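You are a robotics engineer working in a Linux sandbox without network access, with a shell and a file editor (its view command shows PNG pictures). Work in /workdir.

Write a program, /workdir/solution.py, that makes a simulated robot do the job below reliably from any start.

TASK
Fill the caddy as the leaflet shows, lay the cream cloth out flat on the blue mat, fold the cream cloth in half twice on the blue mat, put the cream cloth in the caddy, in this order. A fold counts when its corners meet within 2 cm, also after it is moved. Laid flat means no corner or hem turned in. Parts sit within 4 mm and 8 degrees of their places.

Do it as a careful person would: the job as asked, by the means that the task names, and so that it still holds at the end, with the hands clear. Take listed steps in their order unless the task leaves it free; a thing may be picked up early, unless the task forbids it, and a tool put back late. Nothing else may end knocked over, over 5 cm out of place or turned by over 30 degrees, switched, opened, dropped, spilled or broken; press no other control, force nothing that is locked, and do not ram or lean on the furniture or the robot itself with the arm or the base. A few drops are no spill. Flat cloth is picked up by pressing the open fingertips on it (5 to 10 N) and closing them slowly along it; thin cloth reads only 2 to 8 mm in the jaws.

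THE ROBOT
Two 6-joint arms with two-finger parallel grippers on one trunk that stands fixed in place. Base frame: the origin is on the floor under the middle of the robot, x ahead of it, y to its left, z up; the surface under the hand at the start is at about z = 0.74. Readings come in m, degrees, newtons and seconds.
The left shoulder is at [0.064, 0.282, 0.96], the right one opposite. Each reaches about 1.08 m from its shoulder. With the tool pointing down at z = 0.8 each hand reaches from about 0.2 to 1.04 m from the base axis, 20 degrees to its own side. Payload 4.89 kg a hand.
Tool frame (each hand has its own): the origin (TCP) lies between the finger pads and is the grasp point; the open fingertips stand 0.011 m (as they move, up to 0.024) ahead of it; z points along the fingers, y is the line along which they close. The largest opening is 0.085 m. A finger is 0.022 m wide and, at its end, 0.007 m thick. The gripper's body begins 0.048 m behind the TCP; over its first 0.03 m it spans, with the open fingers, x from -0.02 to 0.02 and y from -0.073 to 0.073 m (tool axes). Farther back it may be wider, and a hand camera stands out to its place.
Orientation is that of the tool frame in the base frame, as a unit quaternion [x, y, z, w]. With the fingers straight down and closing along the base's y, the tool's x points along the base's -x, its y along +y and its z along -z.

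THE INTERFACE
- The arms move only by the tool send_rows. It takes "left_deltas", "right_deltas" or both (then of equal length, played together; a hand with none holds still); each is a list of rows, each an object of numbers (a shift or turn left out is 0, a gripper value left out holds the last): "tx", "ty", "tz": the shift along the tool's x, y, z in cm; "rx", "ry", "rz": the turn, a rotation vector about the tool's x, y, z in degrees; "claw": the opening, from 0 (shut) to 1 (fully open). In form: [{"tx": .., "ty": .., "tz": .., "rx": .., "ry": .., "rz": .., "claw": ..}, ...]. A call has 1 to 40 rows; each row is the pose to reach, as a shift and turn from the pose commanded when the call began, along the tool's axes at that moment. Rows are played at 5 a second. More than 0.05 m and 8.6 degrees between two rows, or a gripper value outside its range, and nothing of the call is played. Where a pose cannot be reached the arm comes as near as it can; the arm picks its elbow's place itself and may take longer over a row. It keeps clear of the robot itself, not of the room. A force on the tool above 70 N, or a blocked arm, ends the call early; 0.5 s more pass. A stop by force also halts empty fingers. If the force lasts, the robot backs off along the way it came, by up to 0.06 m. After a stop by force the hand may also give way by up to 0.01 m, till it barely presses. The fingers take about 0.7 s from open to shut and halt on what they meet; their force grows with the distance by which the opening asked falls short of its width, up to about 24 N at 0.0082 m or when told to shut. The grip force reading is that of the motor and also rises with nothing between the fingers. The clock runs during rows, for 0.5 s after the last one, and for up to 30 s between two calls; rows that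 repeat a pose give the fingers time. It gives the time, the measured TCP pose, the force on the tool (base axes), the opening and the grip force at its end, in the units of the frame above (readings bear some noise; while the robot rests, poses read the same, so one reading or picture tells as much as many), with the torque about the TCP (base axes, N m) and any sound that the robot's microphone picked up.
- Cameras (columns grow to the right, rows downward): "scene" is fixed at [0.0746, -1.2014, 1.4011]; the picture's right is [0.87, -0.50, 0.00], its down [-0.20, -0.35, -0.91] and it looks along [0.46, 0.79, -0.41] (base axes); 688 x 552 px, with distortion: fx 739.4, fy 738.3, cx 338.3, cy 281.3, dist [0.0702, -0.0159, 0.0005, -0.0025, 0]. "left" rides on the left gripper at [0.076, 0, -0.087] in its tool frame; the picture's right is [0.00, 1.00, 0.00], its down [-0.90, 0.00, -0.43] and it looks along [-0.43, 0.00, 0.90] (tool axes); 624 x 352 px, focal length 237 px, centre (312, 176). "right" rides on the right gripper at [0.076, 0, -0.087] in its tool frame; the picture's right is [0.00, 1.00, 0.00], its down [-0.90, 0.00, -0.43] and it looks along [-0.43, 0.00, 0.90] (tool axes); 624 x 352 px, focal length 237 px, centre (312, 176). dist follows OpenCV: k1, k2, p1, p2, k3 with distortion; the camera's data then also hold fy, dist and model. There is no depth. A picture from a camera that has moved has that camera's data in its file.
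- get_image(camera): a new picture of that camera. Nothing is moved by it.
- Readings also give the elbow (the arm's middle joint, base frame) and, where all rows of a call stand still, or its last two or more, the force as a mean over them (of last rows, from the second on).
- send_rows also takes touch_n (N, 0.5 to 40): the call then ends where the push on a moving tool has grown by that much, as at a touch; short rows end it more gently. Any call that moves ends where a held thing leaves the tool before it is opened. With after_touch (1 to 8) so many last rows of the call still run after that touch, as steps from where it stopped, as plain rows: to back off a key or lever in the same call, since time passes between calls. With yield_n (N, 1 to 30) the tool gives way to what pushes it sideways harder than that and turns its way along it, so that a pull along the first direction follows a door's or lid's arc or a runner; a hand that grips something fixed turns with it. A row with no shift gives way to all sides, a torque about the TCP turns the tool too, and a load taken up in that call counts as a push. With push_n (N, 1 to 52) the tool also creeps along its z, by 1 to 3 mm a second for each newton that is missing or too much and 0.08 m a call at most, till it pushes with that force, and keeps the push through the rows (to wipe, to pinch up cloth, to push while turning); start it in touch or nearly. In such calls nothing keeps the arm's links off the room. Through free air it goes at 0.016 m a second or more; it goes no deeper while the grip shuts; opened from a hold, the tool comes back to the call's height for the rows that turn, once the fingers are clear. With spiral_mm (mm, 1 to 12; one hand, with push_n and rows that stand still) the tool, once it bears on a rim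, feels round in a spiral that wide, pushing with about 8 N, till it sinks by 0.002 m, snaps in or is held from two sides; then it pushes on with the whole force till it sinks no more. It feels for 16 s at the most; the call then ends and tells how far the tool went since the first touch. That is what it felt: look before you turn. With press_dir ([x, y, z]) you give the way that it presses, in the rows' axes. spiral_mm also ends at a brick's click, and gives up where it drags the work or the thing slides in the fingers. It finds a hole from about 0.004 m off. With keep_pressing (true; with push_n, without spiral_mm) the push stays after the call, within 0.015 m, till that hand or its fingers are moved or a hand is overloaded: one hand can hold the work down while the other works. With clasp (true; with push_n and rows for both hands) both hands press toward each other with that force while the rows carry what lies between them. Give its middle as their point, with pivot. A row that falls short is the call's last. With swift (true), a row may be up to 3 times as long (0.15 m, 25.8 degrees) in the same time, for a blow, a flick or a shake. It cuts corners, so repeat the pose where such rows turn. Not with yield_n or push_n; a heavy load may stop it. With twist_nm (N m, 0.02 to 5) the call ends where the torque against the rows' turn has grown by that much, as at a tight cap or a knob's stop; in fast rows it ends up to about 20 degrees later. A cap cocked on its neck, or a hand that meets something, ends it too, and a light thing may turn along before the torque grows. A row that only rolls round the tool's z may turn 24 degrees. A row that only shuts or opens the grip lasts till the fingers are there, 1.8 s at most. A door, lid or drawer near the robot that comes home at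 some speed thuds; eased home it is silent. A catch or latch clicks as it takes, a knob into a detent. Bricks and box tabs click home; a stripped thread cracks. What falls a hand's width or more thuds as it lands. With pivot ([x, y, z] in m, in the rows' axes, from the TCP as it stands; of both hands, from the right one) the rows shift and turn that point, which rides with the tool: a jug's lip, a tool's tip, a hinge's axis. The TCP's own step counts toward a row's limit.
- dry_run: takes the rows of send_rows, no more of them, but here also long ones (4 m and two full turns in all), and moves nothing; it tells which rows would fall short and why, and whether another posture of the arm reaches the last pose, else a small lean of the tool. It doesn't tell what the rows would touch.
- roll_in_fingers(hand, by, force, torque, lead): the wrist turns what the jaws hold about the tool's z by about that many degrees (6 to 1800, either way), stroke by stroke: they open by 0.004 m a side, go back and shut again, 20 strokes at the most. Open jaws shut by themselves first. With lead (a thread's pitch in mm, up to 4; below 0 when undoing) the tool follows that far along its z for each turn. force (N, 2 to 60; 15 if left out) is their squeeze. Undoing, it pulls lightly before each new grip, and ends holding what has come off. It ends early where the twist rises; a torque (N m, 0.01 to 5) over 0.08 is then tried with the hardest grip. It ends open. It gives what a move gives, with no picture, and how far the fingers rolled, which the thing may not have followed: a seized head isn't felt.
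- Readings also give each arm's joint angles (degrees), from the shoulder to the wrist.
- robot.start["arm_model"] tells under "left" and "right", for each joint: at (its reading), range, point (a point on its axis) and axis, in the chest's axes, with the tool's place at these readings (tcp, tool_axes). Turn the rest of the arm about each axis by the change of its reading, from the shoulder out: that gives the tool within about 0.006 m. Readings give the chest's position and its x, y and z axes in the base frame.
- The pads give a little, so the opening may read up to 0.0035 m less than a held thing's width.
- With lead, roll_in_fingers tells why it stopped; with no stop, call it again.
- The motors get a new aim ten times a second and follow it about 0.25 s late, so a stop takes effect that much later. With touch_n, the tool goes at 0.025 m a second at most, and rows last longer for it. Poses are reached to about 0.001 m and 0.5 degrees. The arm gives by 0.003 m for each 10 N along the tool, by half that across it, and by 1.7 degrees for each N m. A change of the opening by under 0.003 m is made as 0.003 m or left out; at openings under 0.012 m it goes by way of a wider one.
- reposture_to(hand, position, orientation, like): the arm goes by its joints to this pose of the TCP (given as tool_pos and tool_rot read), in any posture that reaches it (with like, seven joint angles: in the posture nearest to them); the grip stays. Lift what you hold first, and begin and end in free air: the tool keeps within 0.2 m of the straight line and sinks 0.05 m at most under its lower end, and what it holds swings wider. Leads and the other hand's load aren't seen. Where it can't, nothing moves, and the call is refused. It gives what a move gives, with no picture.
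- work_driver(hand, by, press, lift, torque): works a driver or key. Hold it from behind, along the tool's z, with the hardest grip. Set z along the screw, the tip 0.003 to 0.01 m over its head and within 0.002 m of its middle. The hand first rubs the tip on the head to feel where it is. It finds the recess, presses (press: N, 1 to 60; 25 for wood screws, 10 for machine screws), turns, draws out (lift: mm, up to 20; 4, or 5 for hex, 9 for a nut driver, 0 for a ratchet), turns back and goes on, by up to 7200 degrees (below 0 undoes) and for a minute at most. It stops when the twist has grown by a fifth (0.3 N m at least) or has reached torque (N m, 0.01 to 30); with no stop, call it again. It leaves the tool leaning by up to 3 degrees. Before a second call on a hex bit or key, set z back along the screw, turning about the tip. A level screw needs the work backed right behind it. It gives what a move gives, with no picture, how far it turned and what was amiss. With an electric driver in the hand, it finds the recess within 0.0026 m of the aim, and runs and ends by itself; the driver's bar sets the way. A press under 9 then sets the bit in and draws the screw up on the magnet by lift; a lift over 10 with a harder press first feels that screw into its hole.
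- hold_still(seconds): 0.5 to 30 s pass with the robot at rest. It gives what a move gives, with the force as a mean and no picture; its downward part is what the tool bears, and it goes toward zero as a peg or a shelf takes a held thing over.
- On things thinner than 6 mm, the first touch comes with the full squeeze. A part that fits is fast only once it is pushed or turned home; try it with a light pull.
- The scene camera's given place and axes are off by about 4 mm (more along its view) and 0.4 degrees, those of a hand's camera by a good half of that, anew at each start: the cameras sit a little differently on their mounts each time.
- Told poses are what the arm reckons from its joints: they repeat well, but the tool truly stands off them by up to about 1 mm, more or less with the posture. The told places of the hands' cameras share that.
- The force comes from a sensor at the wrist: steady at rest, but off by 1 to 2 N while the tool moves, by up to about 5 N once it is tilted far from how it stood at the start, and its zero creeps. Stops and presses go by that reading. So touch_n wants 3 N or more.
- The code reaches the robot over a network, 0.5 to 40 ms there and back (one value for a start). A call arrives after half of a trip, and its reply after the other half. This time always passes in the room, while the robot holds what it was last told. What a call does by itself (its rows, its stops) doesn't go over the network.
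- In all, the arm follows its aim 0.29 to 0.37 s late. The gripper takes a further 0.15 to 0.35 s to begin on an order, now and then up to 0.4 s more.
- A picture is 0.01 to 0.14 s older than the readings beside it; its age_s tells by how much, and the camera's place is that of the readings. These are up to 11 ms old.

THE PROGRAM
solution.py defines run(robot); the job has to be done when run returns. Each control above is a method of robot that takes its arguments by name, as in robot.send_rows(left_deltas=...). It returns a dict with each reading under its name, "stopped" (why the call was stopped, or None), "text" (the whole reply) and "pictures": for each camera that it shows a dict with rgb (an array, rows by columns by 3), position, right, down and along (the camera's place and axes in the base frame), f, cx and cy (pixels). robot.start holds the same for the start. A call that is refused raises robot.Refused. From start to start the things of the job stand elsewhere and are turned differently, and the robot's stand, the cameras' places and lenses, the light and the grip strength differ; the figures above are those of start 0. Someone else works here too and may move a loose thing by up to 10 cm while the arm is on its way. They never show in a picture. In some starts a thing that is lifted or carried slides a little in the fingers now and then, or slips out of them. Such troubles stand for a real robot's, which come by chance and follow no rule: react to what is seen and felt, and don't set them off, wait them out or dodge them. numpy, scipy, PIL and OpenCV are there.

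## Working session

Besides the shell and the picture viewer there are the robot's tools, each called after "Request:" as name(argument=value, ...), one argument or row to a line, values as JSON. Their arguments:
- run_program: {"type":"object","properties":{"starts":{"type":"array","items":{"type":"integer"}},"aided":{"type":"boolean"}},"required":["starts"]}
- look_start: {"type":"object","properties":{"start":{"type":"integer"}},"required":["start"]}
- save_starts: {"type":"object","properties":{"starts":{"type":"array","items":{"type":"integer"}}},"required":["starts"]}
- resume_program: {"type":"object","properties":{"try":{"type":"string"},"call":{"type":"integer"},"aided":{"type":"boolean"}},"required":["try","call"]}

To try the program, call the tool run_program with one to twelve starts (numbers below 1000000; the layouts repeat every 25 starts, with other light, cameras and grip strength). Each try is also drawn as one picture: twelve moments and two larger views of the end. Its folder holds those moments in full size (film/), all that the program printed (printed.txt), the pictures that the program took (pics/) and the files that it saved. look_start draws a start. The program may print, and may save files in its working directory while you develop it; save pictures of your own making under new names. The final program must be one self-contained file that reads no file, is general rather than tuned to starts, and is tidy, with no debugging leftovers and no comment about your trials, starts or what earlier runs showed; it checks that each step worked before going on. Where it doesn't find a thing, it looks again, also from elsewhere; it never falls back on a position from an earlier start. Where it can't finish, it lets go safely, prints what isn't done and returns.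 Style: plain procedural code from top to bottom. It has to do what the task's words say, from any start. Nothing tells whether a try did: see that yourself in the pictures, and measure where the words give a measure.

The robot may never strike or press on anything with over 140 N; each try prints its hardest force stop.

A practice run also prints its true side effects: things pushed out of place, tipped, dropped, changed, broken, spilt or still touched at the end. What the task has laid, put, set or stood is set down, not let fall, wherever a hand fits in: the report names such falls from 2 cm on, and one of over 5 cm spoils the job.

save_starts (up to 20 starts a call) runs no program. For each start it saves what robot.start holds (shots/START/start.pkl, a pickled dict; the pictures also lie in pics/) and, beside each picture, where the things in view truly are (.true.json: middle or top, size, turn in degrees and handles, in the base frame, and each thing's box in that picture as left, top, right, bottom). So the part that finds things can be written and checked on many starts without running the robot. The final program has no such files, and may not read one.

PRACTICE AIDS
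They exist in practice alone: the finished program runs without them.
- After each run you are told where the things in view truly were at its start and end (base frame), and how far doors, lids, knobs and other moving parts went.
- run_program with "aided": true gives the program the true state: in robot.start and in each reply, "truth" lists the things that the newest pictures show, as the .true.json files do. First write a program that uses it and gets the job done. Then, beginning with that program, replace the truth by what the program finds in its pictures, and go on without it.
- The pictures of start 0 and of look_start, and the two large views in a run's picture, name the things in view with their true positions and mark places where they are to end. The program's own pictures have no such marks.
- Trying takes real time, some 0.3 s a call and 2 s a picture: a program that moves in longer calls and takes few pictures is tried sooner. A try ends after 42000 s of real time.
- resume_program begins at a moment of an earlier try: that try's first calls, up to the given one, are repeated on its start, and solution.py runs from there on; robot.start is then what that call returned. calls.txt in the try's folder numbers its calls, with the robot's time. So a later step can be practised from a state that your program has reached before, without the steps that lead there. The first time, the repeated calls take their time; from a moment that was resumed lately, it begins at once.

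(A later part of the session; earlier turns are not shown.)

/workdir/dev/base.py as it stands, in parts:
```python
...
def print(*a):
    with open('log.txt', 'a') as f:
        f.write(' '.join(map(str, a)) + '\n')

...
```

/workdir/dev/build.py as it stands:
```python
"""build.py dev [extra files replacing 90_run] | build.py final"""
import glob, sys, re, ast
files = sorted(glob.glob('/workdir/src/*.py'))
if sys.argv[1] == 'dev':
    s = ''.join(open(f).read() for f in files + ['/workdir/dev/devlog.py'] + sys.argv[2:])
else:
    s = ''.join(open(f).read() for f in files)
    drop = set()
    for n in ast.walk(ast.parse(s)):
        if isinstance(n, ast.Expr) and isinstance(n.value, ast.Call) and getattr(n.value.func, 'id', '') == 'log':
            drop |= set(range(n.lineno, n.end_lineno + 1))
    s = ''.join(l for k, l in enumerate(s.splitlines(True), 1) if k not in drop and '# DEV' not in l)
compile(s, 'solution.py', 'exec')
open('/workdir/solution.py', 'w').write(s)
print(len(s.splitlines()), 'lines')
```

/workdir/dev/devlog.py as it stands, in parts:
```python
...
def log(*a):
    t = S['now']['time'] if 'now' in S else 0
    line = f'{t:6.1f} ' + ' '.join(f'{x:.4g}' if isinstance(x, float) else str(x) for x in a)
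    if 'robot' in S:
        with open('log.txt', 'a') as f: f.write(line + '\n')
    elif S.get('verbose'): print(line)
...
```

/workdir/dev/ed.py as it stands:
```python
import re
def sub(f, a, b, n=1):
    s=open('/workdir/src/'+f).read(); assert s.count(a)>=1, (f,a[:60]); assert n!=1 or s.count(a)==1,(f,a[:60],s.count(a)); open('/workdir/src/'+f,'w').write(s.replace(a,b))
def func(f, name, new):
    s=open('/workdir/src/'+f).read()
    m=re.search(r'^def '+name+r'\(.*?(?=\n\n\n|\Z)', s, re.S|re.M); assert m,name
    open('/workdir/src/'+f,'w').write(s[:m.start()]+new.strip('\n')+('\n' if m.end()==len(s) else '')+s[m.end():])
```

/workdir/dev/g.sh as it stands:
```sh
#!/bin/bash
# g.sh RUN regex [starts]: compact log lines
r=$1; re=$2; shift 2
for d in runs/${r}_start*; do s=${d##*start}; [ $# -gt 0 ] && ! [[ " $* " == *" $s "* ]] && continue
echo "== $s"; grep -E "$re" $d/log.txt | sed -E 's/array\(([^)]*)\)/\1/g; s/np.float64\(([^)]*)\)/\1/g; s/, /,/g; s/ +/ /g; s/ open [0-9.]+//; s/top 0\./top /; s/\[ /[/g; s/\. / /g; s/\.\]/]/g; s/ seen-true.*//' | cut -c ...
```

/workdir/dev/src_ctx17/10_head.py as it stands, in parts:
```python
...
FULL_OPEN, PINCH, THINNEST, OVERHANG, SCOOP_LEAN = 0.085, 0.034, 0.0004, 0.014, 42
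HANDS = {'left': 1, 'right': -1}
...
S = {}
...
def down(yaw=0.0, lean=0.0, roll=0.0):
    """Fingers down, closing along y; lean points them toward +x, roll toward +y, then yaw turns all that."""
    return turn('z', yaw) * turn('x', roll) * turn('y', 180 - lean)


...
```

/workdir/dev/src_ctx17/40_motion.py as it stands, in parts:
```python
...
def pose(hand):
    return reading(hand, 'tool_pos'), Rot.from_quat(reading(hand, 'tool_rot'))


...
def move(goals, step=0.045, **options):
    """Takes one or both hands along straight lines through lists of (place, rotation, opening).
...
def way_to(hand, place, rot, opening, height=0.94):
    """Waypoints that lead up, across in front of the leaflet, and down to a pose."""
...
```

Request:
run_program(
  starts=[402,406,410,420,418,403,411,415],
  aided=true,
)

```text
start 402: the program ran to its end; ended at 297 s after 143 calls; force stops 0; side effects: none; picture: runs/110_start402/film.png
truly, at the start (base frame, m): blue starch bottle middle [0.777, 0.313, 0.803], turned -34.0 degrees; yellow stain stick middle [0.881, 0.375, 0.786], turned 103.0 degrees; round clothes brush middle [0.865, 0.235, 0.793], turned -140.0 degrees; green lint roll middle [1.036, 0.256, 0.79], turned 7.0 degrees; orange stopper middle [0.704, 0.453, 0.752], turned 163.0 degrees; cream cloth middle [0.638, 0.274, 0.752], its own corners [[0.55, 0.393, 0.743], [0.557, 0.166, 0.741], [0.689, 0.156, 0.741], [0.715, 0.388, 0.741]], 41% lying open; blue mat top [0.725, -0.055, 0.744], turned -90.0 degrees; caddy top [0.673, -0.425, 0.744], turned -90.0 degrees; caddy middle [0.71, -0.425, 0.772], turned -90.0 degrees; leaflet middle [1.06, -0.077, 0.873], turned -89.0 degrees
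truly, at the end (base frame, m): blue starch bottle middle [0.818, -0.332, 0.808], turned -102.0 degrees; yellow stain stick middle [0.818, -0.39, 0.791], turned 132.0 degrees; round clothes brush middle [0.817, -0.452, 0.798], turned -138.0 degrees; green lint roll middle [1.072, 0.322, 0.762], turned -29.0 degrees; orange stopper middle [0.704, 0.453, 0.752], turned 163.0 degrees; cream cloth middle [0.638, 0.274, 0.752], its own corners [[0.55, 0.393, 0.743], [0.557, 0.166, 0.741], [0.689, 0.156, 0.741], [0.715, 0.388, 0.741]], 41% lying open; blue mat top [0.725, -0.055, 0.744], turned -90.0 degrees; caddy top [0.673, -0.425, 0.744], turned -90.0 degrees; caddy middle [0.71, -0.425, 0.772], turned -90.0 degrees
Trying again: the lint roll is out of reach
Trying again: the lint roll is out of reach
Trying again: the lint roll is out of reach
Trying again: the lint roll is out of reach
Trying again: the lint roll is out of reach
FAILED lint roll the lint roll is out of reach

start 406: the program ran to its end; ended at 129 s after 66 calls; force stops 0; side effects: none; picture: runs/110_start406/film.png
truly, at the start (base frame, m): blue starch bottle middle [1.03, 0.228, 0.803], turned 91.0 degrees; yellow stain stick middle [0.815, 0.379, 0.786], turned 153.0 degrees; round clothes brush middle [0.958, 0.242, 0.793], turned 84.0 degrees; green lint roll middle [0.954, 0.357, 0.79], turned 74.0 degrees; orange stopper middle [0.817, 0.234, 0.752], turned -113.0 degrees; cream cloth middle [0.666, 0.322, 0.739], its own corners [[0.543, 0.481, 0.688], [0.544, 0.143, 0.73], [0.819, 0.182, 0.742], [0.781, 0.501, 0.741]], 93% lying open; blue mat top [0.775, -0.055, 0.744], turned -90.0 degrees; caddy top [0.723, -0.425, 0.744], turned -90.0 degrees; caddy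 middle [0.76, -0.425, 0.772], turned -90.0 degrees
truly, at the end (base frame, m): blue starch bottle middle [1.091, 0.278, 0.761], turned 130.0 degrees; yellow stain stick middle [0.815, 0.379, 0.786], turned 153.0 degrees; round clothes brush middle [0.958, 0.242, 0.793], turned 84.0 degrees; green lint roll middle [0.954, 0.357, 0.79], turned 74.0 degrees; orange stopper middle [0.817, 0.234, 0.752], turned -113.0 degrees; cream cloth middle [0.666, 0.322, 0.739], its own corners [[0.543, 0.481, 0.688], [0.544, 0.143, 0.73], [0.819, 0.182, 0.742], [0.781, 0.501, 0.741]], 93% lying open; blue mat top [0.775, -0.055, 0.744], turned -90.0 degrees; caddy top [0.723, -0.425, 0.744], turned -90.0 degrees; caddy middle [0.76, -0.425, 0.772], turned -90.0 degrees; leaflet middle [1.134, -0.143, 0.873], turned -92.0 degrees
Trying again: the fingers met something on the way to the starch bottle
Trying again: the fingers met something on the way to the starch bottle
Trying again: the fingers met something on the way to the starch bottle
Trying again: the fingers met something on the way to the starch bottle
Trying again: the fingers met something on the way to the starch bottle
FAILED starch bottle the fingers met something on the way to the starch bottle

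start 410: the program ran to its end; ended at 167 s after 91 calls; force stops 0; side effects: none; picture: runs/110_start410/film.png
truly, at the start (base frame, m): blue starch bottle middle [0.935, 0.313, 0.803], turned -83.0 degrees; yellow stain stick middle [0.968, 0.056, 0.786], turned -118.0 degrees; round clothes brush middle [0.963, 0.159, 0.793], turned -173.0 degrees; green lint roll middle [0.853, 0.287, 0.79], turned 57.0 degrees; orange stopper middle [0.831, 0.208, 0.752], turned -70.0 degrees; cream cloth middle [0.591, 0.257, 0.741], its own corners [[0.437, 0.417, 0.719], [0.464, 0.078, 0.741], [0.745, 0.101, 0.746], [0.709, 0.44, 0.741]], 100% lying open; blue mat top [0.675, -0.105, 0.744], turned -90.0 degrees; caddy top [0.623, -0.475, 0.744], turned -90.0 degrees; caddy middle [0.66, -0.475, 0.772], turned -90.0 degrees; leaflet middle [1.0, -0.237, 0.873], turned -109.0 degrees
truly, at the end (base frame, m): blue starch bottle middle [0.768, -0.381, 0.808], turned -80.0 degrees; yellow stain stick middle [0.997, 0.095, 0.752], turned -37.0 degrees; round clothes brush middle [0.963, 0.159, 0.793], turned -173.0 degrees; green lint roll middle [0.853, 0.287, 0.79], turned 57.0 degrees; orange stopper middle [0.831, 0.208, 0.752], turned -70.0 degrees; cream cloth middle [0.591, 0.257, 0.741], its own corners [[0.437, 0.417, 0.719], [0.464, 0.078, 0.741], [0.745, 0.101, 0.746], [0.709, 0.44, 0.741]], 100% lying open; blue mat top [0.675, -0.105, 0.744], turned -90.0 degrees; caddy top [0.623, -0.475, 0.744], turned -90.0 degrees; caddy middle [0.66, -0.475, 0.772], turned -90.0 degrees
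Trying again: stopped in row 12 (right hand): the held thing left the tool; the commanded pose is now the measured one
Trying again: the stain stick is out of reach
Trying again: the stain stick is out of reach
Trying again: the stain stick is out of reach
Trying again: the stain stick is out of reach
Trying again: the stain stick is out of reach
FAILED stain stick the stain stick is out of reach

start 420: the program ran to its end; ended at 108 s after 58 calls; force stops 0; side effects: caddy starch is still touched; picture: runs/110_start420/film.png
truly, at the start (base frame, m): blue starch bottle middle [0.93, 0.282, 0.803], turned 66.0 degrees; yellow stain stick middle [0.836, 0.348, 0.786], turned -12.0 degrees; round clothes brush middle [1.017, 0.3, 0.793], turned 179.0 degrees; green lint roll middle [0.861, 0.459, 0.79], turned 57.0 degrees; orange stopper middle [0.775, 0.333, 0.752], turned 77.0 degrees; cream cloth middle [0.623, 0.387, 0.74], its own corners [[0.493, 0.566, 0.716], [0.491, 0.226, 0.713], [0.757, 0.215, 0.745], [0.761, 0.555, 0.741]], 100% lying open; blue mat top [0.725, 0.045, 0.744], turned -90.0 degrees; caddy top [0.673, -0.325, 0.744], turned -90.0 degrees; caddy middle [0.71, -0.325, 0.772], turned -90.0 degrees
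truly, at the end (base frame, m): blue starch bottle middle [0.708, -0.141, 0.834], turned -178.0 degrees; yellow stain stick middle [0.836, 0.348, 0.786], turned -12.0 degrees; round clothes brush middle [1.017, 0.3, 0.793], turned 179.0 degrees; green lint roll middle [0.861, 0.459, 0.79], turned 57.0 degrees; orange stopper middle [0.775, 0.333, 0.752], turned 77.0 degrees; cream cloth middle [0.623, 0.387, 0.74], its own corners [[0.493, 0.566, 0.716], [0.491, 0.226, 0.713], [0.757, 0.215, 0.745], [0.761, 0.555, 0.741]], 100% lying open; blue mat top [0.725, 0.045, 0.744], turned -90.0 degrees; caddy top [0.673, -0.325, 0.744], turned -90.0 degrees; caddy middle [0.71, -0.325, 0.772], turned -90.0 degrees; leaflet middle [1.063, -0.058, 0.873], turned -86.0 degrees
Trying again: the left hand fell short of its goal
FAILED starch bottle the left hand fell short of its goal

start 418: the program ran to its end; ended at 388 s after 175 calls; force stops 0; side effects: none; picture: runs/110_start418/film.png
truly, at the start (base frame, m): blue starch bottle middle [0.941, 0.138, 0.803], turned 56.0 degrees; yellow stain stick middle [0.891, 0.354, 0.786], turned -137.0 degrees; round clothes brush middle [0.9, 0.267, 0.793], turned 124.0 degrees; green lint roll middle [0.96, 0.354, 0.79], turned 3.0 degrees; orange stopper middle [0.848, 0.174, 0.752], turned -172.0 degrees; cream cloth middle [0.667, 0.247, 0.739], its own corners [[0.544, 0.43, 0.715], [0.547, 0.09, 0.698], [0.795, 0.07, 0.745], [0.809, 0.411, 0.741]], 96% lying open; blue mat top [0.775, -0.105, 0.744], turned -90.0 degrees; caddy top [0.723, -0.475, 0.744], turned -90.0 degrees; caddy middle [0.76, -0.475, 0.772], turned -90.0 degrees
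truly, at the end (base frame, m): blue starch bottle middle [0.868, -0.381, 0.808], turned 81.0 degrees; yellow stain stick middle [0.869, -0.44, 0.791], turned -99.0 degrees; round clothes brush middle [0.869, -0.502, 0.798], turned -155.0 degrees; green lint roll middle [0.872, -0.566, 0.795], turned 143.0 degrees; orange stopper middle [0.848, 0.174, 0.752], turned -172.0 degrees; cream cloth middle [0.667, 0.247, 0.739], its own corners [[0.544, 0.43, 0.715], [0.547, 0.09, 0.698], [0.795, 0.07, 0.745], [0.809, 0.411, 0.741]], 96% lying open; blue mat top [0.775, -0.105, 0.744], turned -90.0 degrees; caddy top [0.723, -0.475, 0.744], turned -90.0 degrees; caddy middle [0.76, -0.475, 0.772], turned -90.0 degrees
four in

start 403: the program ran to its end; ended at 302 s after 149 calls; force stops 0; side effects: none; picture: runs/110_start403/film.png
truly, at the start (base frame, m): blue starch bottle middle [0.954, 0.144, 0.803], turned -94.0 degrees; yellow stain stick middle [0.859, 0.247, 0.786], turned 133.0 degrees; round clothes brush middle [0.648, 0.442, 0.793], turned -176.0 degrees; green lint roll middle [0.838, 0.319, 0.79], turned -29.0 degrees; orange stopper middle [0.938, 0.276, 0.752], turned 30.0 degrees; cream cloth middle [0.638, 0.274, 0.752], its own corners [[0.55, 0.393, 0.743], [0.557, 0.166, 0.741], [0.689, 0.156, 0.741], [0.715, 0.388, 0.741]], 41% lying open; blue mat top [0.725, -0.055, 0.744], turned -90.0 degrees; caddy top [0.673, -0.425, 0.744], turned -90.0 degrees
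truly, at the end (base frame, m): blue starch bottle middle [0.819, -0.331, 0.808], turned -33.0 degrees; yellow stain stick middle [0.818, -0.391, 0.791], turned 178.0 degrees; round clothes brush middle [0.818, -0.452, 0.798], turned -132.0 degrees; green lint roll middle [0.822, -0.516, 0.795], turned 54.0 degrees; orange stopper middle [0.938, 0.276, 0.752], turned 30.0 degrees; cream cloth middle [0.638, 0.274, 0.752], its own corners [[0.55, 0.393, 0.743], [0.557, 0.166, 0.741], [0.689, 0.156, 0.741], [0.715, 0.388, 0.741]], 41% lying open; blue mat top [0.725, -0.055, 0.744], turned -90.0 degrees; caddy top [0.673, -0.425, 0.744], turned -90.0 degrees; caddy middle [0.71, -0.425, 0.772], turned -90.0 degrees
four in

start 411: the program ran to its end; ended at 349 s after 161 calls; force stops 0; side effects: none; picture: runs/110_start411/film.png
truly, at the start (base frame, m): blue starch bottle middle [0.768, 0.124, 0.803], turned 41.0 degrees; yellow stain stick middle [0.832, 0.078, 0.786], turned 136.0 degrees; round clothes brush middle [0.819, 0.288, 0.793], turned -156.0 degrees; green lint roll middle [0.745, 0.288, 0.79], turned -86.0 degrees; orange stopper middle [0.68, 0.193, 0.752], turned -84.0 degrees; cream cloth middle [0.526, 0.208, 0.74], its own corners [[0.397, 0.397, 0.737], [0.397, 0.06, 0.699], [0.646, 0.027, 0.745], [0.677, 0.364, 0.741]], 100% lying open; blue mat top [0.625, -0.155, 0.744], turned -90.0 degrees; caddy top [0.573, -0.525, 0.744], turned -90.0 degrees; caddy middle [0.61, -0.525, 0.772], turned -90.0 degrees; leaflet middle [0.983, -0.261, 0.873], turned -85.0 degrees
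truly, at the end (base frame, m): blue starch bottle middle [0.718, -0.431, 0.808], turned 115.0 degrees; yellow stain stick middle [0.718, -0.491, 0.791], turned 97.0 degrees; round clothes brush middle [0.718, -0.552, 0.798], turned -137.0 degrees; green lint roll middle [0.721, -0.616, 0.795], turned -47.0 degrees; orange stopper middle [0.68, 0.193, 0.752], turned -84.0 degrees; cream cloth middle [0.526, 0.208, 0.74], its own corners [[0.397, 0.397, 0.737], [0.397, 0.06, 0.699], [0.646, 0.027, 0.745], [0.677, 0.364, 0.741]], 100% lying open; blue mat top [0.625, -0.155, 0.744], turned -90.0 degrees; caddy top [0.573, -0.525, 0.744], turned -90.0 degrees; caddy middle [0.61, -0.525, 0.772], turned -90.0 degrees
Trying again: the stain stick is not in the fingers
four in

start 415: the program ran to its end; ended at 282 s after 139 calls; force stops 0; side effects: none; picture: runs/110_start415/film.png
truly, at the start (base frame, m): blue starch bottle middle [0.714, 0.342, 0.803], turned -151.0 degrees; yellow stain stick middle [0.89, 0.136, 0.786], turned -57.0 degrees; round clothes brush middle [0.693, 0.441, 0.793], turned 14.0 degrees; green lint roll middle [0.846, 0.286, 0.79], turned -158.0 degrees; orange stopper middle [0.78, 0.184, 0.752], turned -115.0 degrees; cream cloth middle [0.564, 0.229, 0.739], its own corners [[0.443, 0.411, 0.71], [0.448, 0.07, 0.696], [0.693, 0.054, 0.745], [0.702, 0.389, 0.741]], 94% lying open; blue mat top [0.675, -0.105, 0.744], turned -90.0 degrees; caddy top [0.623, -0.475, 0.744], turned -90.0 degrees; caddy middle [0.66, -0.475, 0.772], turned -90.0 degrees
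truly, at the end (base frame, m): blue starch bottle middle [0.768, -0.381, 0.808], turned -106.0 degrees; yellow stain stick middle [0.768, -0.441, 0.791], turned 6.0 degrees; round clothes brush middle [0.768, -0.502, 0.798], turned 59.0 degrees; green lint roll middle [0.771, -0.567, 0.795], turned -126.0 degrees; orange stopper middle [0.78, 0.184, 0.752], turned -115.0 degrees; cream cloth middle [0.564, 0.229, 0.738], its own corners [[0.443, 0.411, 0.71], [0.448, 0.07, 0.696], [0.693, 0.054, 0.745], [0.702, 0.393, 0.741]], 94% lying open; blue mat top [0.675, -0.105, 0.744], turned -90.0 degrees; caddy top [0.623, -0.475, 0.744], turned -90.0 degrees; caddy middle [0.66, -0.475, 0.772], turned -90.0 degrees
four in
```

```bash
cd /workdir; W=330 dev/g.sh 110 'PART|TOPPLED|grip|close|width|TROUBLE|laid|set |  in |held|short|saw' 420 406 | cut -c1-330 | grep -v "^ 4[0-9]\.[0-9] saw"; W=200 dev/g.sh 110 'TOPPLED|TROUBLE|saw' 410 | tail -8
```

```text
== 406
 50.2 saw starch bottle [1.0308 0.2285 0.74 ] [-0.0001 0.0007 1 ]
 50.2 saw stain stick [0.8149 0.38 0.74 ] [-0.0003 0 1 ]
 50.2 saw clothes brush [0.9572 0.2431 0.74 ] [-0.0001 0.0034 1 ]
 50.2 saw lint roll [0.9541 0.3577 0.74 ] [0.0003 0.0012 1 ]
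 50.2 saw stopper [0.8169 0.2339 0.74 ] [-0.0001 0 1 ]
 50.2 PART starch bottle
 60.6 TOPPLED starch bottle 50
 64.0 saw starch bottle [1.0429 0.2389 0.7609] [0.7637 0.6456 -0.0016]
 64.0 grip left lay_on_mat [1.0582 0.2519 0.7708] z [0.548 0.2403 -0.8013] yaw 40.21
 68.0 close [1.0407 0.2392 0.7614] shift [-0.0022 0.0002 0.0001] axis [0.7637 0.6455 -0.0067] | err [-2.2 1.9 -0.1] tilt 90
 71.7 TROUBLE the fingers met something on the way to the starch bottle [[1.056 ,0.2514,0.7798],[0.5605,-0.3435, 0.9802]]
 77.5 saw starch bottle [1.0428 0.2389 0.7609] [0.7646 0.6445 -0.0021]
 77.5 grip left lay_on_mat [1.058 0.2518 0.7708] z [0.5483 0.2395 -0.8013] yaw 40.13
 81.4 close [1.0412 0.2393 0.7614] shift [-0.0016 0.0005 0.0002] axis [0.7638 0.6454 -0.0068] | err [-1.7 2 0 ] tilt 90
 85.1 TROUBLE the fingers met something on the way to the starch bottle [[1.0563,0.2523,0.7798],[0.5606,-0.3435, 0.9801]]
 90.9 saw starch bottle [1.0425 0.239 0.7609] [0.7652 0.6438 -0.002 ]
 90.9 grip left lay_on_mat [1.0578 0.2519 0.7708] z [0.5485 0.239 -0.8013] yaw 40.08
 94.7 close [1.0412 0.2393 0.7615] shift [-0.0014 0.0005 0.0003] axis [0.7638 0.6454 -0.0066] | err [-1.7 2 0.1] tilt 90
 98.5 TROUBLE the fingers met something on the way to the starch bottle [[1.0561,0.252 ,0.7793],[0.5606,-0.3435, 0.9801]]
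 104.3 saw starch bottle [1.0426 0.2387 0.7609] [0.7638 0.6454 -0.0024]
 104.3 grip left lay_on_mat [1.0579 0.2516 0.7708] z [0.548 0.2401 -0.8013] yaw 40.2
 108.2 close [1.0409 0.2394 0.7614] shift [-0.0017 0.0007 0.0003] axis [0.7641 0.6451 -0.0059] | err [-2 2 0.1] tilt 90
 111.9 TROUBLE the fingers met something on the way to the starch bottle [[1.0555,0.2519,0.7796],[0.5606,-0.3435, 0.9801]]
 117.9 saw starch bottle [1.0431 0.2388 0.7609] [0.763 0.6464 -0.002 ]
 117.9 grip left lay_on_mat [1.0583 0.2517 0.7708] z [0.5477 0.2408 -0.8013] yaw 40.27
 121.8 close [1.041 0.2394 0.7614] shift [-0.002 0.0005 0.0003] axis [0.7632 0.6462 -0.0049] | err [-1.9 2.1 0.1] tilt 90
 125.4 TROUBLE the fingers met something on the way to the starch bottle [[1.0563,0.2519,0.7799],[0.5606,-0.3435, 0.9802]]
== 420
 48.6 PART starch bottle
 58.5 TOPPLED starch bottle 60
 61.5 saw starch bottle [0.9381 0.2934 0.7609] [0.5504 0.8349 -0.0009]
 61.5 grip left lay_on_mat [0.9843 0.3635 0.7708] z [0.1736 -0.1144 -0.9781] yaw 56.61
 65.1 close [0.9372 0.2933 0.7609] shift [-0.0008 -0.0002 0.0004] axis [0.552 0.8339 0.0047] | err [-1 -1.2 0.2] tilt 90
 70.8 width 0.0405 28.5
 80.8 laid 0.9 [0.7064 -0.0056 0.7657] [-0.4912 0.871 0.0041]
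 83.5 grip left stand_on_mat [0.6651 0.0676 0.77 ] z [0.3157 -0.5599 -0.766 ] yaw -240.6
 86.8 close [0.6843 -0.0281 0.765 ] shift [-0.0007 -0.0151 -0.0009] axis [-0.1518 0.9884 0.0005] | err [-5.3 10.2 -0 ] tilt 90
 86.8 grip left stand_on_mat [0.6715 0.055 0.77 ] z [0.0976 -0.6353 -0.766 ] yaw -261.3
 90.2 close [0.6993 -0.157 0.7647] shift [0.0549 -0.136 -0.0001] axis [0.482 0.8762 0.0031] | err [-0.4 -0.8 -0.1] tilt 90
 90.2 grip left stand_on_mat [0.7397 -0.0834 0.77 ] z [-0.3098 -0.5632 -0.766 ] yaw 61.19
 93.9 close [0.6999 -0.1562 0.7649] shift [0.0008 0.0007 0 ] axis [0.4833 0.8755 0.0004] | err [0.4 -0 -0 ] tilt 90
 100.3 width 0.0405 28.0
 105.6 short left [-0.0116 -0.2004 0.0099] left_joint angles: [38.7,65.1,0.0,33.1,93.8,115.5,98.2] left hand out of reach,approached as far as the arm can: row 12 (row 12: the arm would meet the other arm; short by 0.01 m and 9.0 degrees) right_joint angles: [-3.0,10.0,0.0,103.4,113.5,90.1,-3.0] left joints allow a turn about th
 105.6 TROUBLE the left hand fell short of its goal [[0.7098,-0.139 , 0.8576],[0.6 ,-0.3146, 0.9808]]
 106.7 short left [-0.0001 0.0001 0.0957] left_joint angles: [38.7,65.2,0.0,33.2,94.0,115.4,98.2] left hand out of reach,approached as far as the arm can: row 2 (row 2: the arm would meet the other arm; short by 0.006 m and 0.0 degrees) right_joint angles: [-3.0,10.0,0.0,103.4,113.5,90.1,-3.0] left joints allow a turn about the 
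 107.6 short left [0.0001 0 0.0958] left_joint angles: [38.7,65.2,0.0,33.2,94.0,115.4,98.2] left hand out of reach,approached as far as the arm can: row 1 (row 1: the arm would meet the other arm; short by 0.004 m and 0.0 degrees) right_joint angles: [-3.0,10.0,0.0,103.4,113.5,90.1,-3.0] left joints allow a turn about the tool's
 163.9 saw stain stick [0.9677 0.0575 0.7522] [0.5995 0.8004 -0.0009]
 163.9 TROUBLE the stain stick is out of reach [[0.7955,0.1456,1.0395],[0.5602,-0.4029, 0.9791]]
 165.0 saw stain stick [0.9682 0.0574 0.7522] [0.5927 0.8055 -0.0007]
 165.0 TROUBLE the stain stick is out of reach [[0.7951,0.146 ,1.0407],[0.5602,-0.4029, 0.9791]]
 166.1 saw stain stick [0.9686 0.0571 0.7522] [0.5884 0.8086 -0.0009]
 166.1 TROUBLE the stain stick is out of reach [[0.794 ,0.1457,1.0393],[0.5602,-0.4029, 0.9791]]
 167.2 saw stain stick [0.9681 0.0574 0.7522] [0.5953 0.8035 -0.0009]
 167.2 TROUBLE the stain stick is out of reach [[0.796 ,0.1455,1.0409],[0.5602,-0.4028, 0.9791]]
```

View /workdir/runs/110_start420/film.png

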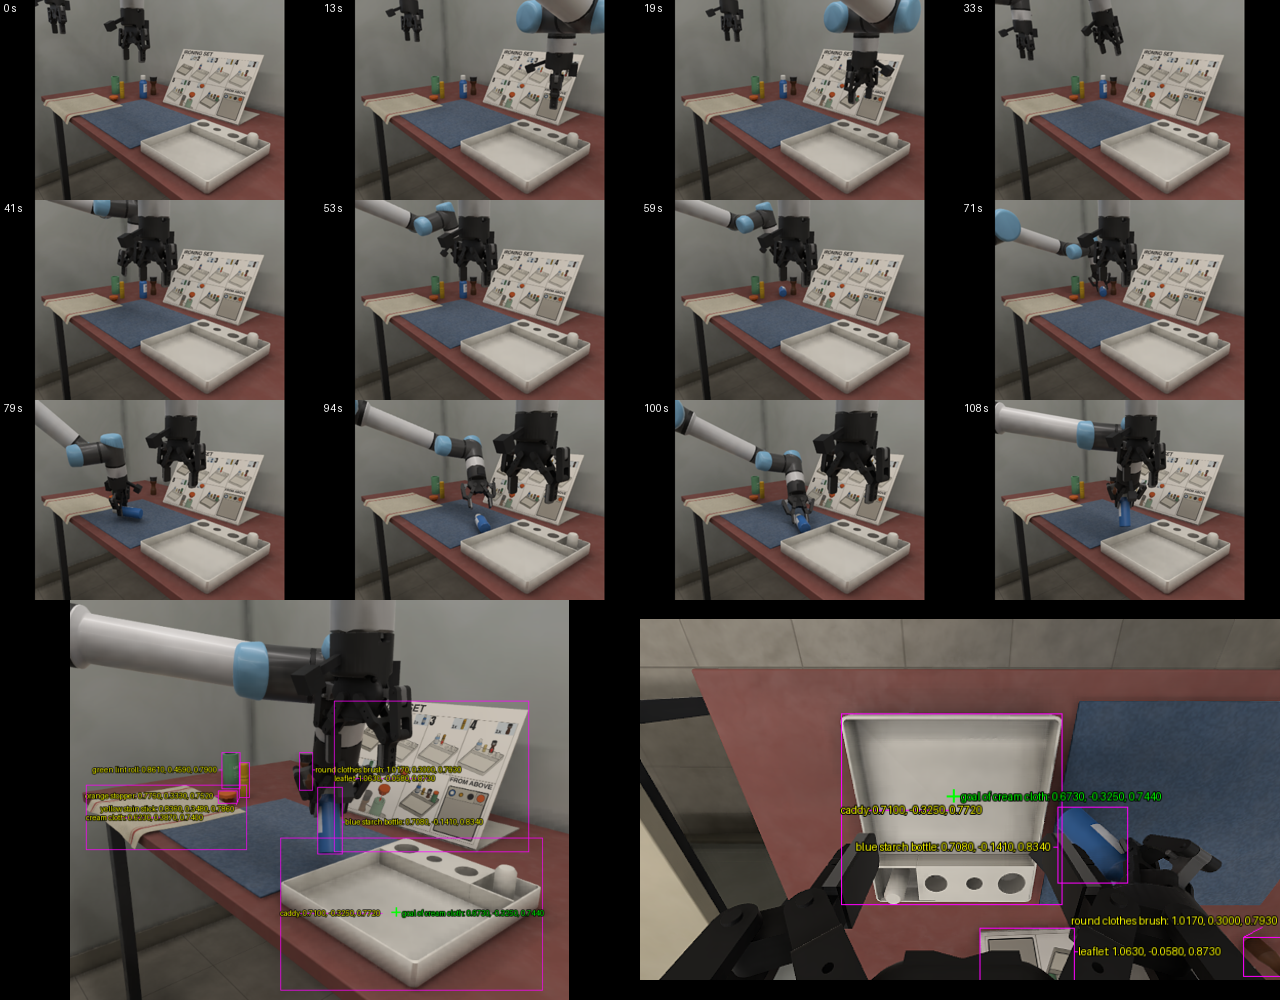

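```bash
cd /workdir && python3 - <<'EOF'
exec(open('/workdir/dev/ed.py').read())
func('50_parts.py', 'clear_the_mat_for', '''
def clear_the_mat_for(hand):
    """Takes the other hand away from this one and from its way to the mat's middle."""
    other = 'left' if hand == 'right' else 'right'
    side = HANDS[other]
    y = side * (max(side * (S['mat'][1] + 0.02), side * pose(hand)[0][1]) + 0.38)
    move({other: way_to(other, np.array([0.6, np.clip(y, -0.62, 0.52), 0.98]), down(), FULL_OPEN)})
''')
EOF
python3 - <<'EOF'
import glob,re,os
# natural slips in dev runs: where the part was seen next
rows=[]
for f in sorted(glob.glob('/workdir/runs/*/log.txt')):
    r=int(f.split('/')[3][:3])
    L=open(f).read().splitlines()
    if any('TOPPLED' in l for l in L): continue
    for i,l in enumerate(L):
        if 'TROUBLE' in l and ('left the tool' in l or 'no longer in the fingers' in l):
            nxt=[m for m in L[i:i+40] if ' saw ' in m]
            if nxt: print(f.split('/')[3], re.sub(r'\s+',' ',nxt[0])[:110])
EOF
echo; grep -h "Trying again" runs/10[4-6]_*/printed.txt | sed -E 's/row [0-9]+/row N/' | sort | uniq -c
```

```text
030_start5  217.1 saw lint roll [ 0.6205 -0.0851 0.744 ] [0.0012 0.0013 1. ]
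030_start5  715.6 saw lint roll [ 0.6348 -0.1402 0.744 ] [ 0.0018 -0.003 1. ]
030_start5  734.2 saw lint roll [ 0.6396 -0.2629 0.744 ] [0.0012 0.0014 1. ]
037_start18  223.3 saw lint roll [ 0.7736 -0.0815 0.744 ] [ 0.0005 -0.0009 1. ]
037_start6  159.8 saw clothes brush [ 0.6979 -0.0776 0.8496] [ 0.0003 0.0004 -1. ]
037_start7  87.3 saw starch bottle [ 0.6881 -0.1001 0.744 ] [0.0023 0. 1. ]
073_start18  88.7 saw starch bottle [ 0.7794 -0.1856 0.744 ] [0.0007 0.0021 1. ]
073_start18  225.5 saw lint roll [0.9482 0.3554 0.74 ] [ 0.0006 -0.0015 1. ]
073_start18  248.0 saw lint roll [ 0.8014 -0.01 0.744 ] [ 0.0005 -0.0014 1. ]
096_start200  155.7 saw clothes brush [0.8264 0.2386 0.7604] [-0.4744 -0.8803 -0. ]
096_start204  115.7 saw stain stick [0.806 0.2989 0.7521] [-0.9856 -0.1692 0.0013]
096_start206  67.7 saw starch bottle [0.8833 0.1459 0.7441] [0.0006 0.0003 1. ]
096_start206  87.9 saw starch bottle [0.8271 0.0502 0.744 ] [-0.0021 -0.0015 1. ]
096_start208  160.9 saw clothes brush [ 0.6364 -0.0595 0.744 ] [-0.0014 0.0011 1. ]
101_start213  228.9 saw lint roll [ 0.6266 -0.0879 0.744 ] [-0.001 -0.0011 1. ]
101_start219  93.6 saw starch bottle [ 0.6856 -0.1603 0.744 ] [ 0.0004 -0.0027 1. ]
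101_start219  292.1 saw stopper [ 0.6804 -0.0911 0.744 ] [ 0. -0.0001 1. ]
101_start222  276.2 saw stopper [0.8491 0.1214 0.74 ] [0.0001 0. 1. ]
101_start224  284.9 saw stopper [ 0.6277 -0.0745 0.744 ] [-0. -0.0001 1. ]
101_start224  303.1 saw stopper [ 0.6336 -0.2035 0.744 ] [-0. 0. 1.]
103_start255  140.5 saw stain stick [ 0.638 -0.3756 0.745 ] [0.0001 0.0027 1. ]
103_start255  301.4 saw stopper [ 0.637 -0.5195 0.745 ] [0.0002 0. 1. ]
103_start257  65.7 saw starch bottle [0.7609 0.2212 0.74 ] [0.0006 0.0002 1. ]
103_start258  186.4 saw clothes brush [ 0.6234 -0.173 0.744 ] [ 0.0024 -0.0003 1. ]
103_start260  167.4 saw clothes brush [0.8023 0.0971 0.7643] [-0.3035 -0.9528 0.0013]
103_start263  190.8 saw clothes brush [ 0.6297 -0.1255 0.744 ] [-0. -0.0014 1. ]
103_start263  312.1 saw stopper [ 0.6231 -0.0851 0.744 ] [-0.0001 -0.0003 1. ]
107_start337  279.3 saw clothes brush [0.6527 0.026 0.7643] [-0.5123 -0.8588 0.0012]

     10 Trying again: stopped in row N (left hand): the held thing left the tool; the commanded pose is now the measured one
      5 Trying again: stopped in row N (right hand): the held thing left the tool; the commanded pose is now the measured one
      2 Trying again: the cloth lay on the stopper
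     11 Trying again: the clothes brush is out of reach
      1 Trying again: the fingers met something on the way to the stopper
      6 Trying again: the stopper is not in the fingers
      4 Trying again: the stopper was not found
```

```bash
cd /workdir && python3 dev/build.py final && awk 'length>120{print FILENAME": "FNR}' solution.py; grep -nE "log\(|DEV|dump|truth|cloth_report|open\(|os\." solution.py | grep -v "np.log"; python3 - <<'EOF'
import ast,re
s=open('/workdir/solution.py').read()
t=ast.parse(s)
names=[n.name for n in t.body if isinstance(n,(ast.FunctionDef,ast.ClassDef))]
for n in t.body:
    if isinstance(n,ast.Assign):
        for x in ast.walk(n):
            if isinstance(x,ast.Name) and isinstance(x.ctx,ast.Store): names.append(x.id)
    if isinstance(n,(ast.Import,ast.ImportFrom)):
        names+= [(a.asname or a.name) for a in n.names]
for n in names:
    if len(re.findall(r'\b'+n+r'\b',s))<2: print('unused',n)
# unused locals
for f in ast.walk(t):
    if isinstance(f,ast.FunctionDef):
        st={x.id for x in ast.walk(f) if isinstance(x,ast.Name) and isinstance(x.ctx,ast.Store)}|{a.arg for a in f.args.args}
        ld={x.id for x in ast.walk(f) if isinstance(x,ast.Name) and isinstance(x.ctx,ast.Load)}
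        u=st-ld-{'_'}
        if u: print(f.name,u)
EOF
cp solution.py dev/final_111.py; diff dev/final_104.py dev/final_111.py | wc -l
```

```text
1561 lines
49:# Means and spreads of log(red/green), log(blue/green) and log brightness relative to the table's.
unused BOTTLE
unused STICK
mat_outline {'pic', 'rot', 'place'}
table_edge {'pic', 'rot', 'place'}
189
```

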